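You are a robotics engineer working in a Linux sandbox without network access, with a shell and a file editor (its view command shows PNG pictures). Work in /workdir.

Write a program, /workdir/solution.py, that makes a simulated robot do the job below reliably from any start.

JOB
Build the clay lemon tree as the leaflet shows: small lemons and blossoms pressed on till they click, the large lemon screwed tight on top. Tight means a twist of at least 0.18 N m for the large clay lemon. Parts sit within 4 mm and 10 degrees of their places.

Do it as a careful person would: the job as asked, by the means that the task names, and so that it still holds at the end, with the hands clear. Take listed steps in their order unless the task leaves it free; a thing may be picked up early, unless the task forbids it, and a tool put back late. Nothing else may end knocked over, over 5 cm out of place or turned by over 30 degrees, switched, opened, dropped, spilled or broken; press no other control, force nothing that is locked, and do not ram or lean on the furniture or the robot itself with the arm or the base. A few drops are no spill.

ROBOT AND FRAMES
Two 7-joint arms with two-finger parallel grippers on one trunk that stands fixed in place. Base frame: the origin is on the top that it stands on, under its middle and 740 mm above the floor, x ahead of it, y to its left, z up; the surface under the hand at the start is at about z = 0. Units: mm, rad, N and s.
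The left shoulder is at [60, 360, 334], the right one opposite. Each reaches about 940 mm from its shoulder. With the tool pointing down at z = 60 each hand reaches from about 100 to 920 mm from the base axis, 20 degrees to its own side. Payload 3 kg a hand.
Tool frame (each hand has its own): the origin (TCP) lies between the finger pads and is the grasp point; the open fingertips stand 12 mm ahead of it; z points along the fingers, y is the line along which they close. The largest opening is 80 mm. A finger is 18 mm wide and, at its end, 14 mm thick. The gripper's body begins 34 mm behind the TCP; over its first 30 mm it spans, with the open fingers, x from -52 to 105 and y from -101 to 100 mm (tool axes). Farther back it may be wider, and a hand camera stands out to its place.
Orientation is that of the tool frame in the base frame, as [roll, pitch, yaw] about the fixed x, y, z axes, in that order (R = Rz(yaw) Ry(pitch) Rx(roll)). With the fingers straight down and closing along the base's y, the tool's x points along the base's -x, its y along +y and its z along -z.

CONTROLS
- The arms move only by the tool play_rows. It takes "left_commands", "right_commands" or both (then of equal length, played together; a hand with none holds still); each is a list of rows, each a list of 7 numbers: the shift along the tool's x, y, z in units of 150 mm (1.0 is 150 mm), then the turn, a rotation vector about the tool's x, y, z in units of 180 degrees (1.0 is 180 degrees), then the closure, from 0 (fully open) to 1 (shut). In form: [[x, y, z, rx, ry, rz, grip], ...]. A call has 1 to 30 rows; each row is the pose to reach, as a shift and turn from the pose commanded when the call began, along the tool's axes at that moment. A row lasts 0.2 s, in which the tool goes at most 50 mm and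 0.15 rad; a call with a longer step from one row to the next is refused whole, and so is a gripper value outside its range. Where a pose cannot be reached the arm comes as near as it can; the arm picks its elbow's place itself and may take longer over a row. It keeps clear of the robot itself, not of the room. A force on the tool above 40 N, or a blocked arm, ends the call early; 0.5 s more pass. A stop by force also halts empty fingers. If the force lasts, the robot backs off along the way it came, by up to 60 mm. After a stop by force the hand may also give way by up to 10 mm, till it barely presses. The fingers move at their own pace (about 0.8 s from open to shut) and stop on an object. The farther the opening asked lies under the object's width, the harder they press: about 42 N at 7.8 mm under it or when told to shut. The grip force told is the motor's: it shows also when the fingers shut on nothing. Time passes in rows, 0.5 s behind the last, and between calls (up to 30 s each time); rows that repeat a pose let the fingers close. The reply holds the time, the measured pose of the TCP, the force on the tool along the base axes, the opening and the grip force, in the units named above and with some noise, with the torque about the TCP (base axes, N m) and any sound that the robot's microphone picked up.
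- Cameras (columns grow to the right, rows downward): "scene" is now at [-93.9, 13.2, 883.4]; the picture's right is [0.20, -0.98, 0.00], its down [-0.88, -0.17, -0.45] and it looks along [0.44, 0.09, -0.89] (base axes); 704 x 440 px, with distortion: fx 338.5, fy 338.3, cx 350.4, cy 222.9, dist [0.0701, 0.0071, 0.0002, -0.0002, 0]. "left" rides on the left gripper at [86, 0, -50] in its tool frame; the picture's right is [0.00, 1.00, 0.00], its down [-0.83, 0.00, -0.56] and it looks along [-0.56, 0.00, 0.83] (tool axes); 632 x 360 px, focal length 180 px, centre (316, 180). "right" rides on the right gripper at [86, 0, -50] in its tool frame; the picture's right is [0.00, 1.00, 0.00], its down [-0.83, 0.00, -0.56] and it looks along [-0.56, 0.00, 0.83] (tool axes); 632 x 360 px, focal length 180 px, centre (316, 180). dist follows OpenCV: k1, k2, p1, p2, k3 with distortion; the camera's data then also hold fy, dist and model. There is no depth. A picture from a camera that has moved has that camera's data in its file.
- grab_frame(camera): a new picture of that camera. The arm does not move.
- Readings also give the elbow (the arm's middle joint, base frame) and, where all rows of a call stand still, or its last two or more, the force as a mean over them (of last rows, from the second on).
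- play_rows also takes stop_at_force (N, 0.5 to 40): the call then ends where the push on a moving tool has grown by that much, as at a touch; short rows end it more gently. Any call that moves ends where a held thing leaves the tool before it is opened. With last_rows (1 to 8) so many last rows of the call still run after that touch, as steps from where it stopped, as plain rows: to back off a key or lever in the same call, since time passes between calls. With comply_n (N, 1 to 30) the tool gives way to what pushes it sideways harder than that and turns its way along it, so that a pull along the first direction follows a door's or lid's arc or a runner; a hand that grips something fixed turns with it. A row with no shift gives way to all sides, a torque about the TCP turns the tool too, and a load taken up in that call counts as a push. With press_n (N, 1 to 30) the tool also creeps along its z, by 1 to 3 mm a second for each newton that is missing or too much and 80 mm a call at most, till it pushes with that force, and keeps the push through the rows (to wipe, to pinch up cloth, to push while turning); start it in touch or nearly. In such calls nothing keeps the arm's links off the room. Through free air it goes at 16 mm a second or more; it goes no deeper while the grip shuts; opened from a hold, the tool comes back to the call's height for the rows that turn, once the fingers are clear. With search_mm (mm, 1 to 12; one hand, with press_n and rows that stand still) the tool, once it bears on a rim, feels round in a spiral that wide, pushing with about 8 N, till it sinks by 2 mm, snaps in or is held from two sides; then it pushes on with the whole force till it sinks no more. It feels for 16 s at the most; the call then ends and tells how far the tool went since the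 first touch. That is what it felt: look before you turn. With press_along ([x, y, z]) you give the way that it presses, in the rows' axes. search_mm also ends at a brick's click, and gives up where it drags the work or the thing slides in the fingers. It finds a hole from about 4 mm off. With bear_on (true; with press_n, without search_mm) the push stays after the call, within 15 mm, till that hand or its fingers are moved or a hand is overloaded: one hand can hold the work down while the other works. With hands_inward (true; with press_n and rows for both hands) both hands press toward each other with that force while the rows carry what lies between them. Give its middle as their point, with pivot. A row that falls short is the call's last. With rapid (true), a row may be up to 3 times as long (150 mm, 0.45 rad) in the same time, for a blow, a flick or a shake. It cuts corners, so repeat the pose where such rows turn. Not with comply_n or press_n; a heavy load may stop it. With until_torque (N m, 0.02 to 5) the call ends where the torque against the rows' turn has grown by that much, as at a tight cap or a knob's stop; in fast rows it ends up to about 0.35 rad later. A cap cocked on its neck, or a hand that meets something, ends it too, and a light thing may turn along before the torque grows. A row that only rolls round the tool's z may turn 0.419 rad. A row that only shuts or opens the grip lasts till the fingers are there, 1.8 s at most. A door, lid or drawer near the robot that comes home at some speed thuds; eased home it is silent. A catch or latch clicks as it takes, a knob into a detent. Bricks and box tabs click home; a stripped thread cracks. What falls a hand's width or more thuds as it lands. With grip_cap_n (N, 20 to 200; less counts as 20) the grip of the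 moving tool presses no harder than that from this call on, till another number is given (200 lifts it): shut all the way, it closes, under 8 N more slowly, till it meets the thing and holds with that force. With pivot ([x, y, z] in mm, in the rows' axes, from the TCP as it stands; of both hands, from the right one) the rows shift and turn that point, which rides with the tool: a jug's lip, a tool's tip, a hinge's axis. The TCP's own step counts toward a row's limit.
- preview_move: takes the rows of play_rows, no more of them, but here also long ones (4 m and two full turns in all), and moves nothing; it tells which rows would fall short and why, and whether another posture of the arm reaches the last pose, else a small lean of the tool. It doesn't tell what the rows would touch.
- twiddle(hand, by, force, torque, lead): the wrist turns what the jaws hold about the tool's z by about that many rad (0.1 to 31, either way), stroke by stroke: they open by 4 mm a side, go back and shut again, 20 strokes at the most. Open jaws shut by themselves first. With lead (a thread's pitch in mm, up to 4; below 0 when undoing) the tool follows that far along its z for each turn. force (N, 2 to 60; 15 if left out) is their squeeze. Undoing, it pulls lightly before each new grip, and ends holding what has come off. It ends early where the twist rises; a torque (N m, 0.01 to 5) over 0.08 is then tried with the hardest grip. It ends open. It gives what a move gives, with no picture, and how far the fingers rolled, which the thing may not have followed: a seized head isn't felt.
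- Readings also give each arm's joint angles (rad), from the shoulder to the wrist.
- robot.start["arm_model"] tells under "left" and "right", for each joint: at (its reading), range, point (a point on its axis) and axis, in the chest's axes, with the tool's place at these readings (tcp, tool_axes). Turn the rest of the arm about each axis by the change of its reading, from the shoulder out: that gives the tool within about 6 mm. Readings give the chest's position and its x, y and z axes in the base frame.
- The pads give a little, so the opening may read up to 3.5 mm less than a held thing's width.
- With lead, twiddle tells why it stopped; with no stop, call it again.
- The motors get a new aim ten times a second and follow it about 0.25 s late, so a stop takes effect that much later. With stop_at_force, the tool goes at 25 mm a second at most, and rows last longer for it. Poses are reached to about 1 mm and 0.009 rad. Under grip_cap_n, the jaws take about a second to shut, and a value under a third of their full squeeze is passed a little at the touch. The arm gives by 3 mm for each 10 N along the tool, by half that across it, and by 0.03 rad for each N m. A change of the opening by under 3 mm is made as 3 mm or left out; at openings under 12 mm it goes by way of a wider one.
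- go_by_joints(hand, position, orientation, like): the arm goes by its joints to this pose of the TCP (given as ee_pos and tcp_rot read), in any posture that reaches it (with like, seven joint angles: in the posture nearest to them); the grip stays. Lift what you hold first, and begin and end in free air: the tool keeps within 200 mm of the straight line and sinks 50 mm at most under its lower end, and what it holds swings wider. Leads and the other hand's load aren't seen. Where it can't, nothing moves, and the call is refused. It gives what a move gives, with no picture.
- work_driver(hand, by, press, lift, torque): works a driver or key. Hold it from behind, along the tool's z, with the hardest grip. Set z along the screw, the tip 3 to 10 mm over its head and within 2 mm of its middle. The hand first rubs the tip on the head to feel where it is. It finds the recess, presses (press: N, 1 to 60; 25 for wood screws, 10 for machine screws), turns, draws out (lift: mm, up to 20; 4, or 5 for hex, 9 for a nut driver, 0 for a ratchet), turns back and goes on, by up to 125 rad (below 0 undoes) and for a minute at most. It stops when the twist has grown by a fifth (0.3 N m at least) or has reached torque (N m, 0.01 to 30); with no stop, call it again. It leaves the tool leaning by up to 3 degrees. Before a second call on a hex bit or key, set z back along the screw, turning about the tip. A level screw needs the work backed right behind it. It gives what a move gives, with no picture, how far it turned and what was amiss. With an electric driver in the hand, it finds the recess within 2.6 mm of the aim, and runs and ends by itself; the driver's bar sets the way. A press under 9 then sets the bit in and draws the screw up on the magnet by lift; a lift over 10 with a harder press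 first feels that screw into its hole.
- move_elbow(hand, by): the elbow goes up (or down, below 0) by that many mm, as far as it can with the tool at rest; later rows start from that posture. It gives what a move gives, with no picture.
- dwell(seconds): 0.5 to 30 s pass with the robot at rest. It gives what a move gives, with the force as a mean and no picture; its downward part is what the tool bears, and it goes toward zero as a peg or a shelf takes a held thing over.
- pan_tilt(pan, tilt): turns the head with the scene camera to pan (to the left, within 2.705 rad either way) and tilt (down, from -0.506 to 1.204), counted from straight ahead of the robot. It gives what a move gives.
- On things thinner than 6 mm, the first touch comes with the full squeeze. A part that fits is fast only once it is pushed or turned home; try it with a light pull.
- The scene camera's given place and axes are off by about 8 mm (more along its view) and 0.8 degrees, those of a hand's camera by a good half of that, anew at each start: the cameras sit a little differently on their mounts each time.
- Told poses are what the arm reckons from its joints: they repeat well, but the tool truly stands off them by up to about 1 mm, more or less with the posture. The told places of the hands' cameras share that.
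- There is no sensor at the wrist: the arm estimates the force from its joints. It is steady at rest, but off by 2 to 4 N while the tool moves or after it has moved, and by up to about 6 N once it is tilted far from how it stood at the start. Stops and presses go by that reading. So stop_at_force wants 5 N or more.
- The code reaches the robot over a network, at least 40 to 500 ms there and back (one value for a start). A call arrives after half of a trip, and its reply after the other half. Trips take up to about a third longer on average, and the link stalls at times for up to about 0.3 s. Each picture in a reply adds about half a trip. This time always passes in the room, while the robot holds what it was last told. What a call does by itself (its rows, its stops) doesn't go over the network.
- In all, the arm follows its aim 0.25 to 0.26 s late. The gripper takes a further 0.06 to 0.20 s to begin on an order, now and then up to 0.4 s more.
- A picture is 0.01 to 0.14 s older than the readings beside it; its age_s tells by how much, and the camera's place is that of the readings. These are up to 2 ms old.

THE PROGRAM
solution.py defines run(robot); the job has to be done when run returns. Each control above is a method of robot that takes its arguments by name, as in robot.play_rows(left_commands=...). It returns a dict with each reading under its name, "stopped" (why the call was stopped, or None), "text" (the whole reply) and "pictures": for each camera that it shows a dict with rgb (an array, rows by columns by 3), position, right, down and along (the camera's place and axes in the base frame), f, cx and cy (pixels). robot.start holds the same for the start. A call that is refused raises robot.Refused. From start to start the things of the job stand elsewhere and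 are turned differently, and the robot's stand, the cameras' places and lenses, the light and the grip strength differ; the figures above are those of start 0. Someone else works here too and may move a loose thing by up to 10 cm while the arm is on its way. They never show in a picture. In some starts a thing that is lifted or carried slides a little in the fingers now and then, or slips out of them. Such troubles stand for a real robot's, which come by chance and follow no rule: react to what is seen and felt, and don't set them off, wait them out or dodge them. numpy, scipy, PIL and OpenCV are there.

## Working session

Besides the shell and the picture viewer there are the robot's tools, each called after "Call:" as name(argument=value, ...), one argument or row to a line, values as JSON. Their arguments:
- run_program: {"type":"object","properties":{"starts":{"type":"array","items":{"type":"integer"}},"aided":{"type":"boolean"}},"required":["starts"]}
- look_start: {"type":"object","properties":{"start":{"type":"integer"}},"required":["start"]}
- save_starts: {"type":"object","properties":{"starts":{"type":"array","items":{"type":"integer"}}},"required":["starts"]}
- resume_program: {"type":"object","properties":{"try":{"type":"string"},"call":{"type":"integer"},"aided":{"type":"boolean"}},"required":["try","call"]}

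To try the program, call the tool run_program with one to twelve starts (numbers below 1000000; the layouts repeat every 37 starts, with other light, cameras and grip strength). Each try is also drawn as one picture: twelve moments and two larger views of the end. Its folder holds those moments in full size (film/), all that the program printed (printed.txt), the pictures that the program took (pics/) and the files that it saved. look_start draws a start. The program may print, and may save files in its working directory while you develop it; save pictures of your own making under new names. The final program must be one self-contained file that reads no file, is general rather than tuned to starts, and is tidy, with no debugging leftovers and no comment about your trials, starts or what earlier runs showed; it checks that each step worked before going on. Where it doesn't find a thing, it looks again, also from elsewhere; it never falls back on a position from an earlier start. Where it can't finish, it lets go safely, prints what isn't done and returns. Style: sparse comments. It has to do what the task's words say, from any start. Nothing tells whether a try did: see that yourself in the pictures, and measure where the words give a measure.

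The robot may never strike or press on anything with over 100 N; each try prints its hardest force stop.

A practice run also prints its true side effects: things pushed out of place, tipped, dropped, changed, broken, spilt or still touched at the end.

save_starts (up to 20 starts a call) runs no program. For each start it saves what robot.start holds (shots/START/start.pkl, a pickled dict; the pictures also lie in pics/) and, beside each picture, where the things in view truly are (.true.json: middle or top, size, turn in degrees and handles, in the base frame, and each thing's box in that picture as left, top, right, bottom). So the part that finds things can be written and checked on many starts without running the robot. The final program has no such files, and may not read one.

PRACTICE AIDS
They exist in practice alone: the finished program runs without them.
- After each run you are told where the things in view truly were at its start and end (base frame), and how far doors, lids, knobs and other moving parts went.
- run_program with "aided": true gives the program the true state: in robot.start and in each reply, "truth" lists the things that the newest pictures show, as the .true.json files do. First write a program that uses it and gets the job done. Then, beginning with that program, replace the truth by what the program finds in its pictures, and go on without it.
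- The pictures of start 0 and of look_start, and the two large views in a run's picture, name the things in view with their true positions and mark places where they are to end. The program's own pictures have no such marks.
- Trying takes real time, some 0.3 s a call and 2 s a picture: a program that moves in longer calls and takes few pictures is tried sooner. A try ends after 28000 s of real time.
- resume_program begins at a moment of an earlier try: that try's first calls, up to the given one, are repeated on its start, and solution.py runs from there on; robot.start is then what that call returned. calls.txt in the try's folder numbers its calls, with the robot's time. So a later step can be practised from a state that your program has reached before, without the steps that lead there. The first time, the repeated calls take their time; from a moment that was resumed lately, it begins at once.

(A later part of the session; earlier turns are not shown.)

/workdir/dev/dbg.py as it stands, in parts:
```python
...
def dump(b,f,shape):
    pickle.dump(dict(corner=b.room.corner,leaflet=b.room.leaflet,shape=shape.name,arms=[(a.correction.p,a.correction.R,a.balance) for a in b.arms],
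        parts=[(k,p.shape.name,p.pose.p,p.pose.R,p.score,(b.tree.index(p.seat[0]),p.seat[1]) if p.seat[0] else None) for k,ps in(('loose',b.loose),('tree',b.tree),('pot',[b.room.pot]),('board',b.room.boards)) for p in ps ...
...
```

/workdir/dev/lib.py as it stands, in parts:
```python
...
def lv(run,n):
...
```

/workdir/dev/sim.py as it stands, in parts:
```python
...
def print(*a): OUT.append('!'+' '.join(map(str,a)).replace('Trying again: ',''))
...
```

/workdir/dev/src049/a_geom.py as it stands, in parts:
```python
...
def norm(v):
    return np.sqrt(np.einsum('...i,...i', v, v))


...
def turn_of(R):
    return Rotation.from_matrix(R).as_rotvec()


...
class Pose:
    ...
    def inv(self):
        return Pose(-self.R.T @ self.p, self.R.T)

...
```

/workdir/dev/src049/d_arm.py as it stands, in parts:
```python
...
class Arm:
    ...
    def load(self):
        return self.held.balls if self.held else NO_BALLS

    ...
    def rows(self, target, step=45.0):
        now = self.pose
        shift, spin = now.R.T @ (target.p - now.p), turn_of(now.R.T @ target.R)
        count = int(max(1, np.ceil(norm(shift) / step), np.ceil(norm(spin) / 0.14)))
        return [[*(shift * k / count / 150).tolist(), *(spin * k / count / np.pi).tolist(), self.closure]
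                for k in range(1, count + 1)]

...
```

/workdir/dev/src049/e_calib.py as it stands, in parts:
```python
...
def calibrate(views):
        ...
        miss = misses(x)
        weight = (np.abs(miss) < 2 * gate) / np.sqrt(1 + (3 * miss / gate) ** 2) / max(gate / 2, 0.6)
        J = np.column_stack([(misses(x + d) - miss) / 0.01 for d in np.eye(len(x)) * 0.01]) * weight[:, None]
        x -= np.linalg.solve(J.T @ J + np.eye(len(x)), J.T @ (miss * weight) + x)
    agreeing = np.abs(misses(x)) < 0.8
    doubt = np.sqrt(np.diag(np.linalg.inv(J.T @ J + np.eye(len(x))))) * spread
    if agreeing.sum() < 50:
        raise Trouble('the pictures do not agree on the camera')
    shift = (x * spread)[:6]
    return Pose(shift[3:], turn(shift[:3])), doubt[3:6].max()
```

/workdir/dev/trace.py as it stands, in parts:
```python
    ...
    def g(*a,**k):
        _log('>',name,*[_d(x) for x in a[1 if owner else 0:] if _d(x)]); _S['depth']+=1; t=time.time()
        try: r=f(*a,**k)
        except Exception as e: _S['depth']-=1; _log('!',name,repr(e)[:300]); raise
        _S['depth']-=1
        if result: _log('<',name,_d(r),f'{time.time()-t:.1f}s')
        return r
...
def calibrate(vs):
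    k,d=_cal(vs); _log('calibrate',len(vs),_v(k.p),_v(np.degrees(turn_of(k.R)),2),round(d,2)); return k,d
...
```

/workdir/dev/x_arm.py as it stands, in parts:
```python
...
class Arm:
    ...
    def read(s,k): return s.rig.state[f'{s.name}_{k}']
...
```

View /tmp/m.png

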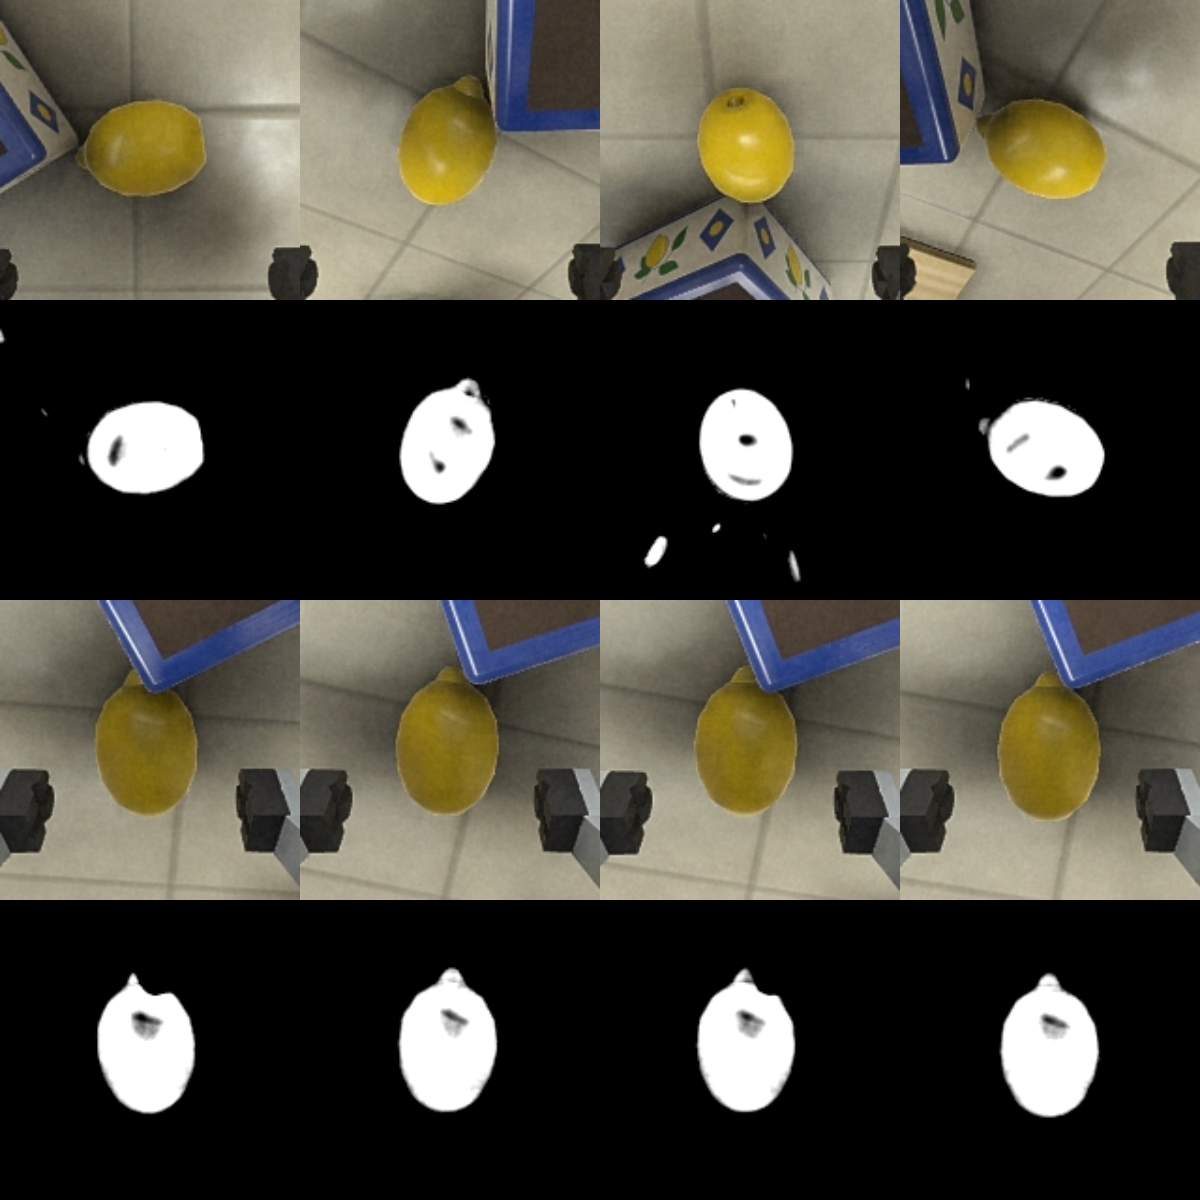

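```bash
cd /workdir && grep "calibrate" runs/051_start690/log.txt; cat > dev/t_cal2.py <<'E'
import os; os.environ['OMP_NUM_THREADS']='1'; os.environ['OPENBLAS_NUM_THREADS']='1'
exec(open('/workdir/dev/lib.py').read())
import re
cv2.setNumThreads(1)
_f=features
def features(v):
    if not hasattr(v,'ft'): v.ft=_f(v)
    return v.ft
for run in sys.argv[1:]:
  ds_=[pickle.load(open(f,'rb')) for f in sorted(glob.glob(run+'/v/*.pkl'))]
  last=int(re.search(r'locate_pot v(\d+)',open(run+'/log.txt').read()).group(1))
  for h in('right','left'):
    ids=[k for k,d in enumerate(ds_) if d['hand']==h and d['gap']>70]
    first=[k for k in ids if k<=last]; close=[k for k in ids if k>last][:14]
    vs=[lv(run,k) for k in first+close]
    a,da=calibrate(vs[:len(first)]); b,db=calibrate(vs)
    print(os.path.basename(run),h,len(first),a.p.round(1),np.degrees(turn_of(a.R)).round(2),f'{da:.2f} |',len(vs),b.p.round(1),np.degrees(turn_of(b.R)).round(2),f'{db:.2f}','diff@150',((a.inv()@b)@(Z*150)-Z*150).round(1),flush=True)
E
ls -d runs/051_start{659,662,681,684,687,690,693} | xargs -P 2 -n 1 python dev/t_cal2.py
```

```text
  27 calibrate 5 (7.2 4.6 -4.2) (0.10 -0.01 0.16) 0.88
  37 calibrate 8 (6.9 4.9 -4.4) (0.08 0.04 0.07) 0.63
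  51 calibrate 12 (4.8 1.9 -5.2) (-0.33 0.35 0.18) 0.46
  74 calibrate 5 (-5.2 -2.2 3.3) (0.25 -0.02 -0.18) 0.85
  87 calibrate 8 (-5.2 -2.3 3.2) (0.15 -0.03 -0.21) 0.7
 107 calibrate 13 (-5.2 -2.4 3.3) (0.17 0.00 -0.22) 0.46
 337 calibrate 5 (7.4 3.8 -3.8) (0.10 -0.03 0.22) 0.82
 353 calibrate 10 (6.3 4.6 -4.2) (0.04 0.15 0.19) 0.53
 377 calibrate 5 (-4.9 -2.1 3.8) (0.28 -0.05 -0.22) 0.76
 398 calibrate 10 (-4.7 -2.0 3.6) (0.25 -0.04 -0.20) 0.51
051_start662 right 9 [ 5.2 -0.3  2.3] [ 0.11 -0.48 -0.22] 0.55 | 23 [ 4.7 -0.1  1.9] [ 0.11 -0.41 -0.18] 0.31 diff@150 [-0.2  0.1 -0.3]
051_start659 right 12 [0.8 0.3 7.6] [ 0.01  0.08 -0.29] 0.43 | 26 [ 0.5 -0.   7.3] [-0.03  0.11 -0.26] 0.28 diff@150 [-0.2 -0.2 -0.3]
051_start662 left 10 [-6.3  5.1  7.8] [-0.02 -0.1   0.13] 0.46 | 24 [-4.9  2.3  6. ] [-0.33 -0.14 -0.01] 0.35 diff@150 [ 1.2 -2.  -1.8]
051_start659 left 13 [-1.4 -2.4  9.8] [-0.15 -0.34  0.21] 0.45 | 27 [-1.3 -2.5  9.6] [-0.18 -0.33  0.15] 0.29 diff@150 [ 0.1 -0.1 -0.2]
051_start681 right 12 [ 0.2 -2.8  1.7] [-0.03 -0.49 -0.17] 0.42 | 26 [-0.1 -2.6  1.7] [-0.01 -0.44 -0.22] 0.25 diff@150 [-0.1  0.1 -0. ]
051_start684 right 9 [ 2.   1.9 11.2] [ 0.31  0.53 -0.25] 0.52 | 23 [1.5 1.3 9.8] [ 0.21  0.57 -0.17] 0.31 diff@150 [-0.4 -0.3 -1.5]
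051_start684 left 10 [ 4.1 -5.4 -9.2] [ 0.03 -0.12  0.17] 0.46 | 24 [ 3.2 -3.8 -8.4] [ 0.23 -0.05  0.24] 0.35 diff@150 [-0.6  1.1  0.8]
051_start681 left 13 [-1.9 -1.1 -4. ] [ 0.35 -0.23  0.01] 0.45 | 27 [-2.  -0.9 -4.1] [ 0.37 -0.22 -0.06] 0.29 diff@150 [-0.1  0.1 -0.2]
051_start687 right 9 [-3.5 -3.8  1.5] [ 0.13  0.47 -0.17] 0.54 | 23 [-3.  -3.2  1.2] [0.12 0.35 0.09] 0.29 diff@150 [ 0.2  0.6 -0.2]
051_start690 right 12 [ 4.8  1.9 -5.2] [-0.33  0.35  0.18] 0.46 | 26 [ 6.   4.1 -4.3] [-0.02  0.14  0.18] 0.32 diff@150 [0.6 1.4 1. ]
051_start687 left 11 [ 0.6 -1.4  4.6] [-0.34  0.36  0.19] 0.55 | 25 [ 0.5 -1.2  4.5] [-0.31  0.35  0.18] 0.32 diff@150 [-0.1  0.1 -0.1]
051_start693 right 12 [ 0.7 -0.4  1.3] [0.12 0.04 0.48] 0.42 | 26 [ 0.4 -0.4  1.6] [0.15 0.05 0.52] 0.31 diff@150 [-0.3 -0.1  0.3]
051_start690 left 13 [-5.2 -2.4  3.3] [ 0.17  0.   -0.22] 0.46 | 27 [-5.5 -2.2  3.2] [ 0.21  0.   -0.27] 0.25 diff@150 [-0.2  0.1 -0.1]
051_start693 left 9 [ 0.8  1.4 -1.3] [-0.29 -0.02  0.06] 0.56 | 23 [ 0.8  1.7 -1.7] [-0.26 -0.03  0.16] 0.37 diff@150 [-0.   0.2 -0.4]
```

```bash
cd /workdir && cat > /tmp/t5.py <<'E'
exec(open('/workdir/dev/lib.py').read())
import re,inspect
src=open('/workdir/src/e_calib.py').read().replace("    shift = (x * spread)[:6]\n","    globals().update(XX=(x*spread).reshape(-1,6),FI=first[agreeing],SE=second[agreeing]); shift = (x * spread)[:6]\n")
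exec(src)
for run,h,extra in (('runs/051_start690','right',0),('runs/051_start662','left',14),('runs/051_start684','left',0)):
    ds_=[pickle.load(open(f,'rb')) for f in sorted(glob.glob(run+'/v/*.pkl'))]
    last=int(re.search(r'locate_pot v(\d+)',open(run+'/log.txt').read()).group(1))
    ids=[k for k,d in enumerate(ds_) if d['hand']==h and d['gap']>70]
    ids=[k for k in ids if k<=last]+[k for k in ids if k>last][:extra]
    vs=[lv(run,k) for k in ids]; print(run,h,calibrate(vs)[0].p.round(1))
    for i,k in enumerate(ids): print('  ',k,'n',int((FI==i).sum()+(SE==i).sum()),'rot',(XX[i+1,:3]/.0008).round(1),'sh',(XX[i+1,3:]/.35).round(1),vs[i].d['qs'][h=='right'].round(1))
E
python /tmp/t5.py
```

```text
runs/051_start690 right [ 4.8  1.9 -5.2]
   0 n 495 rot [ 0.2 -1.3 -0.7] sh [ 0.2  0.2 -0.3] [-0.3 -1.   0.6  2.9  0.5  1.2 -0.1]
   1 n 480 rot [ 0.3 -0.9 -0.5] sh [-0.5 -0.9 -0.3] [-0.5 -0.8  0.8  2.7  0.5  1.5 -0.2]
   2 n 267 rot [-0.1  0.1  0.5] sh [-0.1  0.4 -0.2] [ 0.  -0.5  1.   2.5  0.5  1.1  1.7]
   3 n 259 rot [ 0.4  0.2 -0.2] sh [ 0.1 -0.3  0.3] [-0.3 -1.   0.7  2.8  0.4  1.2 -1.5]
   4 n 239 rot [0.2 0.2 0. ] sh [0.3 0.  0.4] [0.6 0.  0.1 2.3 0.2 1.7 0.2]
   5 n 202 rot [ 0.3 -0.5 -0.3] sh [-0.1 -0.3  0.2] [-0.9 -0.7  0.9  2.7  0.6  1.  -0.9]
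   6 n 227 rot [-0.3  0.3  1.1] sh [ 0.2  0.9 -0.5] [-0.3 -0.7  1.1  2.6  0.7  1.   1.9]
   7 n 310 rot [-0.2 -0.4 -0.5] sh [ 0.  -0.2  0.2] [ 0.6  0.  -0.1  2.4  0.3  1.6  0.2]
   8 n 355 rot [0.3 0.4 0.4] sh [ 0.3  0.1 -1.5] [ 0.2 -0.7  0.6  2.7  0.4  1.   1.5]
   9 n 357 rot [-0.9  1.7  0.3] sh [-1.1 -0.2  1.5] [ 0.4 -0.7  0.4  2.9  0.2  1.1 -0.5]
   10 n 130 rot [0.  0.  0.1] sh [ 0.2 -0.2 -0.3] [-0.1 -0.8  1.   2.9  0.8  0.9 -2.5]
   11 n 217 rot [-0.3  0.2 -0. ] sh [0.6 0.5 0.3] [ 0.5 -0.  -0.1  2.6 -0.   1.5 -0. ]
runs/051_start662 left [-4.9  2.3  6. ]
   9 n 544 rot [-0.2 -0.2 -0.1] sh [ 0.4  0.2 -0.5] [ 1.1 -1.1 -0.8  2.8 -0.7  1.4  0.9]
   10 n 418 rot [0.7 0.1 0.9] sh [ 0.3 -0.6  0.5] [ 1.3 -0.9 -0.9  2.7 -0.4  1.4  0.8]
   11 n 217 rot [ 0.4 -0.6 -0.4] sh [-0.5 -0.2 -0.2] [ 2.5 -1.1 -1.2  2.4 -1.   1.4 -3.4]
   12 n 250 rot [ 0.5 -0.4  0.3] sh [-0.5 -0.1 -0.4] [ 1.5 -1.3 -0.9  2.7 -0.9  1.7 -0.2]
   13 n 203 rot [-0.1 -0.5 -0.1] sh [-0.6  0.5 -0.1] [ 1.6 -1.  -0.9  2.8 -0.8  1.3 -1.6]
   14 n 332 rot [ 0.4  0.2 -0.8] sh [ 0.1 -0.4  0.3] [ 0.8  0.  -0.1  2.3  0.2  1.7  0.2]
   15 n 551 rot [-0.3  0.1  0.7] sh [-0.4  0.6  0.3] [ 1.3 -1.1 -0.9  2.9 -0.8  1.3  0.9]
   16 n 360 rot [ 0.  -0.3 -0.3] sh [-0.7 -0.3  0.5] [ 1.5 -0.7 -0.7  2.8 -0.5  0.9  1.7]
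   17 n 313 rot [-0.5  0.1  0.1] sh [ 0.1  0.6 -0.4] [ 2.1 -1.  -0.9  2.8 -0.9  1.2 -1.6]
   18 n 330 rot [ 0.2  0.4 -0.6] sh [0.1 0.5 1.2] [ 0.6 -0.2 -0.1  2.6  0.5  1.5  0.4]
   19 n 38 rot [-0.3  0.1 -0.1] sh [ 0.2  0.4 -0.2] [-0.2  0.1 -0.1  2.7 -0.1  0.8 -0.1]
   20 n 5 rot [ 0.   0.2 -0.1] sh [ 0.3 -0.2  0. ] [-0.3  0.1  0.   2.7 -0.2  0.8 -3.3]
   34 n 76 rot [0.2 0.2 0.2] sh [ 0.1 -0.5  0.4] [ 1.   0.6  0.1  1.9 -0.1  0.7 -1.6]
   43 n 52 rot [ 0.3  0.2 -0.2] sh [ 0.4 -0.6  0.1] [1.1 0.9 0.  1.4 0.4 1.1 0.9]
   44 n 23 rot [-0.5 -0.1  0.4] sh [ 0.2 -0.4 -0. ] [ 0.6  1.   0.8  1.6 -0.8  1.  -0.9]
   48 n 66 rot [-0.2 -0.1  0.2] sh [0.  0.2 0.1] [ 1.   0.4  0.   2.2 -0.   0.5 -1. ]
   49 n 33 rot [-0.5 -0.2  0.3] sh [ 0.2 -1.  -0.1] [ 1.1  0.4 -0.   2.2  0.   0.5  1. ]
   53 n 42 rot [0.2 0.  0.1] sh [ 0.2 -0.3 -0. ] [1.2 0.5 0.  2.  0.5 0.9 0.8]
   54 n 73 rot [0.2 0.2 0.1] sh [0.6 0.3 0. ] [ 1.   0.4  0.3  2.2 -0.2  0.6 -1.1]
   58 n 64 rot [-0.   0.1 -0.1] sh [0.1 0.3 0.1] [ 0.8  0.9  0.6  1.5 -0.1  1.   1.2]
   59 n 41 rot [-0.4  0.2 -0.2] sh [ 0.1  0.4 -0. ] [ 0.7  0.7  0.6  2.  -0.1  0.3 -0.8]
   63 n 151 rot [ 0.1  0.  -0.1] sh [ 0.2  0.1 -0.4] [ 1.3  0.4 -0.   2.2 -0.2  0.9 -0.2]
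   64 n 31 rot [-0.   0.  -0.1] sh [-1.   0.5 -0.7] [ 0.2  0.3  1.   2.6 -0.4  0.5 -3.2]
   65 n 147 rot [-0.4  0.2 -0.1] sh [ 0.2  0.  -0.3] [ 1.3  0.4 -0.   2.2 -0.2  0.9 -0.2]
runs/051_start684 left [ 4.1 -5.4 -9.2]
   9 n 803 rot [ 0.2 -0.2 -0.1] sh [0.4 0.  0.1] [ 1.1 -1.1 -0.7  2.8 -0.7  1.3  0.9]
   10 n 369 rot [0.  0.2 0.4] sh [ 0.  -0.3  0.1] [ 2.5 -1.1 -1.2  2.4 -1.   1.4 -3.4]
   11 n 499 rot [ 0.2 -0.3  0.6] sh [-0.4  0.1 -0.2] [ 1.5 -1.3 -0.9  2.7 -0.9  1.7 -0.2]
   12 n 224 rot [ 0.3  0.2 -0. ] sh [-0.1 -0.2  0.3] [ 1.6 -1.  -0.9  2.8 -0.8  1.3 -1.6]
   13 n 418 rot [-0.3  0.2  0.1] sh [-0.   0.1 -0.8] [ 0.7  0.  -0.   2.3  0.2  1.7  0.2]
   14 n 684 rot [ 0.2 -0.1 -0. ] sh [-0.5 -0.1  0. ] [ 1.3 -1.1 -0.9  2.9 -0.8  1.3  0.9]
   15 n 616 rot [ 0.1  0.1 -0.5] sh [0.1 0.1 0.1] [ 1.5 -0.7 -0.7  2.8 -0.5  1.   1.7]
   16 n 503 rot [-0.3  0.1  0.1] sh [ 0.3  0.1 -0.1] [ 1.1 -1.4 -0.7  3.  -0.8  1.7 -0.5]
   17 n 347 rot [-0.1 -0.  -0.2] sh [ 0.1 -0.1  0.8] [ 2.1 -1.  -0.9  2.8 -0.9  1.2 -1.6]
   18 n 355 rot [-0.3 -0.3 -0.2] sh [ 0.1  0.1 -0.4] [ 0.7 -0.2 -0.1  2.6  0.4  1.5  0.4]
```

```bash
cd /workdir && cat > dev/cal_data.py <<'E'
import os; os.environ['OMP_NUM_THREADS']='1'; os.environ['OPENBLAS_NUM_THREADS']='1'
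exec(open('/workdir/dev/lib.py').read())
import re
cv2.setNumThreads(1); os.makedirs('/tmp/cal',exist_ok=True)
for run in sys.argv[1:]:
  ds_=[pickle.load(open(f,'rb')) for f in sorted(glob.glob(run+'/v/*.pkl'))]
  last=int(re.search(r'locate_pot v(\d+)',open(run+'/log.txt').read()).group(1))
  for h in('right','left'):
    ids=[k for k,d in enumerate(ds_) if d['hand']==h and d['gap']>70]
    first=[k for k in ids if k<=last]; close=[k for k in ids if k>last][:40]
    found,told=[],[]
    for k in first+close: v=lv(run,k); found.append(features(v)); told.append((v.told.p,v.told.R))
    M=[]
    for i,j in itertools.combinations([k for k,f in enumerate(found) if f[1] is not None],2):
        D=np.sqrt(np.maximum(2-2*found[i][1]@found[j][1].T,0)); o=np.argpartition(D,1,axis=1)[:,:2]; r=np.arange(len(D)); d0,d1=D[r,o[:,0]],D[r,o[:,1]]
        back=D.argmin(0); d2=np.partition(D,1,axis=0)[1]
        for a in np.nonzero(d0<.9*d1)[0]:
            b=o[a,0]; M.append((i,j,*(found[i][0][a]-v.centre)/v.f,*(found[j][0][b]-v.centre)/v.f,d0[a]/d1[a],back[b]==a,d0[a]/max(d2[b],1e-9),d0[a]))
    pickle.dump(dict(n=len(first),told=told,f=v.f,M=np.array(M,np.float32)),open(f'/tmp/cal/{os.path.basename(run)}_{h}.pkl','wb'))
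E
time (ls -d runs/051_start{659,662,681,684,687,690,693} runs/042* | xargs -P 2 -n 1 python dev/cal_data.py); ls /tmp/cal | wc -l
```

```text
34
real	3m10.746s
user	5m41.107s
sys	0m19.121s
```

```bash
cd /workdir && cat > dev/cal_eval.py <<'E'
import os; os.environ['OMP_NUM_THREADS']='1'; os.environ['OPENBLAS_NUM_THREADS']='1'
exec(open('/workdir/dev/lib.py').read())
def solve(D,ids,gates=(10,6,3,1.5,1,.8,.8),mutual=False,ratio=.8,zr=None,own=(.0008,.35),x0=None,floor=.6,info=False):
    M=D['M'].astype(float); ids=list(ids); keep=np.isin(M[:,0],ids)&np.isin(M[:,1],ids)&(M[:,6]<ratio)
    if mutual: keep&=(M[:,7]>0)&(M[:,8]<(ratio if mutual==2 else 2))
    M=M[keep]; idx=np.zeros(200,int); idx[ids]=range(len(ids)); fi,se=idx[M[:,0].astype(int)],idx[M[:,1].astype(int)]
    ra,rb=np.c_[M[:,2:4],np.ones(len(M))],np.c_[M[:,4:6],np.ones(len(M))]
    P=np.array([D['told'][k][0] for k in ids]); RR=np.array([D['told'][k][1] for k in ids])
    spread=np.concatenate([[.01]*3,[5.]*3,np.tile([own[0]]*3+[own[1]]*3,len(ids))])
    def geo(x):
        s=(x*spread).reshape(-1,6); Rs=Rotation.from_rotvec(s[:,:3]).as_matrix()
        R=RR@Rs[0]@Rs[1:]; p=P+np.einsum('nij,nj->ni',RR,s[0,3:]+s[1:,3:])
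        a,b=np.einsum('nij,nj->ni',R[fi],ra),np.einsum('nij,nj->ni',R[se],rb); base=p[se]-p[fi]
        return p,R,a,b,base
    def misses(x):
        p,R,a,b,base=geo(x); cb=np.cross(b,base)
        sa=np.einsum('nij,ni->nj',R[fi],cb)[:,:2]; sb=np.einsum('nij,ni->nj',R[se],np.cross(base,a))[:,:2]
        return (a*cb).sum(1)/np.hypot(norm(sa),norm(sb))*D['f']
    def points(x):
        p,R,a,b,base=geo(x); n=np.cross(a,b); t=(np.cross(base,b)*n).sum(1)/(n*n).sum(1); return p[fi]+a*t[:,None],t,norm(base)
    x=np.zeros(len(spread)); rows=np.arange(len(M))
    if x0 is not None: x[:6]=x0/spread[:6]
    for gate in gates:
        miss=misses(x); w=(np.abs(miss)<2*gate)/np.sqrt(1+(3*miss/gate)**2)/max(gate/2,floor)
        pt,t,bl=points(x)
        if zr: w*=(pt[:,2]>-zr[0]-zr[1]*gate)&(t>80)&(bl>zr[2])&(pt[:,2]<zr[3])
        J=np.zeros((len(M),len(x)))
        for k in range(6):
            d=np.zeros(len(x)); d[k]=.01; J[:,k]=(misses(x+d)-miss)/.01
        for i in range(len(ids)):
            pass
        nb=int(np.ceil(np.log2(len(ids)))); bit=np.log2((fi^se)&-(fi^se)).astype(int)
        for k in range(6):
            for bb in range(nb):
                for val in (0,1):
                    d=np.zeros((len(ids)+1,6)); d[1:,k]=.01*((np.arange(len(ids))>>bb&1)==val); g=(misses(x+d.ravel())-miss)/.01
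                    sel=bit==bb; who=np.where((fi>>bb&1)==val,fi,se); J[rows[sel],6+6*who[sel]+k]=g[sel]
        J*=w[:,None]; x-=np.linalg.solve(J.T@J+np.eye(len(x)),J.T@(miss*w)+x)
    if info: return misses(x),points(x),fi,se,M
    return (x*spread)[:6]
def err(a,b,z=130):
    d=a-b; return d[3:]+np.cross(d[:3],Z*z)
FS=sorted(glob.glob('/tmp/cal/0*.pkl')); DS={os.path.basename(f)[:-4]:pickle.load(open(f,'rb')) for f in FS}
E
cat > /tmp/t6.py <<'E'
exec(open('/workdir/dev/cal_eval.py').read())
D=DS['051_start690_right']
def sh(x): return f'{x[3:].round(1)} {np.degrees(x[:3]).round(2)}'
for name,ids,kw in [('base',range(12),{}),('more it',range(12),dict(gates=(10,6,3,1.5,1)+(.8,)*15)),('slow',range(12),dict(gates=(10,10,6,6,4,4,3,3,2,2,1.5,1.5,1,1,.8,.8))),('mutual',range(12),dict(mutual=2)),('z',range(12),dict(zr=(5,3,0,300))),('z base',range(12),dict(zr=(5,3,50,300))),('8',range(8),{}),('9',range(9),{}),('10',range(10),{}),('11',range(11),{})]:
    t=time.time(); print(name,sh(solve(D,ids,**kw)),round(time.time()-t,1))
m,(pt,t,bl),fi,se,M=solve(D,range(12),info=True); ok=np.abs(m)<.8
print(len(m),ok.sum(),np.histogram(pt[ok,2],[-1e5,-800,-700,-50,-8,3,15,40,80,300,1e5])[0]); print(sorted(set(bl.round()))[:6])
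E
python /tmp/t6.py
```

```text
base [ 4.8  1.9 -5.2] [-0.33  0.35  0.18] 0.5
more it [ 7.8  4.9 -5.1] [ 0.01 -0.06  0.11] 1.2
slow [ 7.5  4.5 -5.1] [-0.02 -0.02  0.1 ] 0.9
mutual [ 7.7  4.8 -4.9] [ 0.01 -0.04  0.08] 0.2
z [ 7.8  4.9 -5.1] [ 0.01 -0.07  0.12] 0.4
z base [ 7.8  5.  -5.1] [ 0.02 -0.06  0.12] 0.4
8 [ 6.9  4.9 -4.4] [0.08 0.04 0.07] 0.2
9 [ 7.3  4.9 -4.5] [ 0.06 -0.01  0.08] 0.3
10 [ 3.5  0.9 -4.6] [-0.42  0.5   0.27] 0.3
11 [ 4.7  1.1 -4.9] [-0.4   0.36  0.21] 0.4
5348 1768 [  6   1  14  54 227 526 481 232 219   8]
[np.float64(20.0), np.float64(30.0), np.float64(41.0), np.float64(72.0), np.float64(78.0), np.float64(81.0)]
```

```bash
cd /workdir && cat > /tmp/t7.py <<'E'
exec(open('/workdir/dev/cal_eval.py').read())
G=(10,6,4,3,2,1.5,1.2,1,.8,.8,.8,.8); ZR=(5,3,0,1e9)
if os.path.exists('/tmp/cal/ref.pkl'): REF=pickle.load(open('/tmp/cal/ref.pkl','rb'))
else:
    REF={}
    for k,D in DS.items():
        x0=solve(D,range(D['n']),G,2,zr=ZR); REF[k]=solve(D,range(len(D['told'])),(2,1.5,1,.8,.8,.8,.8,.8),2,zr=ZR,x0=x0)
    pickle.dump(REF,open('/tmp/cal/ref.pkl','wb'))
for name,kw in [('base',{}),('long',dict(gates=G)),('mut1',dict(mutual=1)),('mut1 long',dict(mutual=1,gates=G)),('mut2 long',dict(mutual=2,gates=G)),('z long',dict(zr=ZR,gates=G)),('mut1 z long',dict(mutual=1,zr=ZR,gates=G)),('mut1 z long .9',dict(mutual=1,zr=ZR,gates=G,ratio=.9)),('mut1 long .7',dict(mutual=1,gates=G,ratio=.7))]:
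    out=[]
    for sel in (lambda D:range(4),lambda D:range(min(D['n'],5)),lambda D:range(D['n']) if D['n']>8 else None,lambda D:range(D['n']+4)):
        e=np.array([norm(err(solve(D,sel(D),**kw),REF[k])) for k,D in DS.items() if sel(D)]); out.append(f'{np.sqrt((e**2).mean()):.2f}/{e.max():.2f}')
    print(f'{name:16}','  '.join(out),flush=True)
E
time python /tmp/t7.py
```

```text
base             2.23/6.22  1.15/3.85  0.91/2.92  0.93/2.90
long             2.06/5.00  0.92/3.33  0.53/1.48  0.63/1.64
mut1             1.76/5.31  0.82/1.95  0.75/2.25  0.79/2.37
mut1 long        1.69/4.68  0.72/1.53  0.37/0.73  0.70/2.33
mut2 long        1.81/5.21  0.74/1.38  0.35/0.75  0.55/1.71
z long           1.49/4.75  0.65/1.55  0.32/0.60  0.52/1.57
mut1 z long      1.50/4.78  0.64/1.50  0.33/0.67  0.53/1.60
mut1 z long .9   1.54/4.95  0.67/1.63  0.33/0.57  0.61/1.97
mut1 long .7     2.13/9.19  0.95/3.50  0.40/0.77  0.61/1.93
real	6m20.930s
user	6m19.003s
sys	0m0.778s
```

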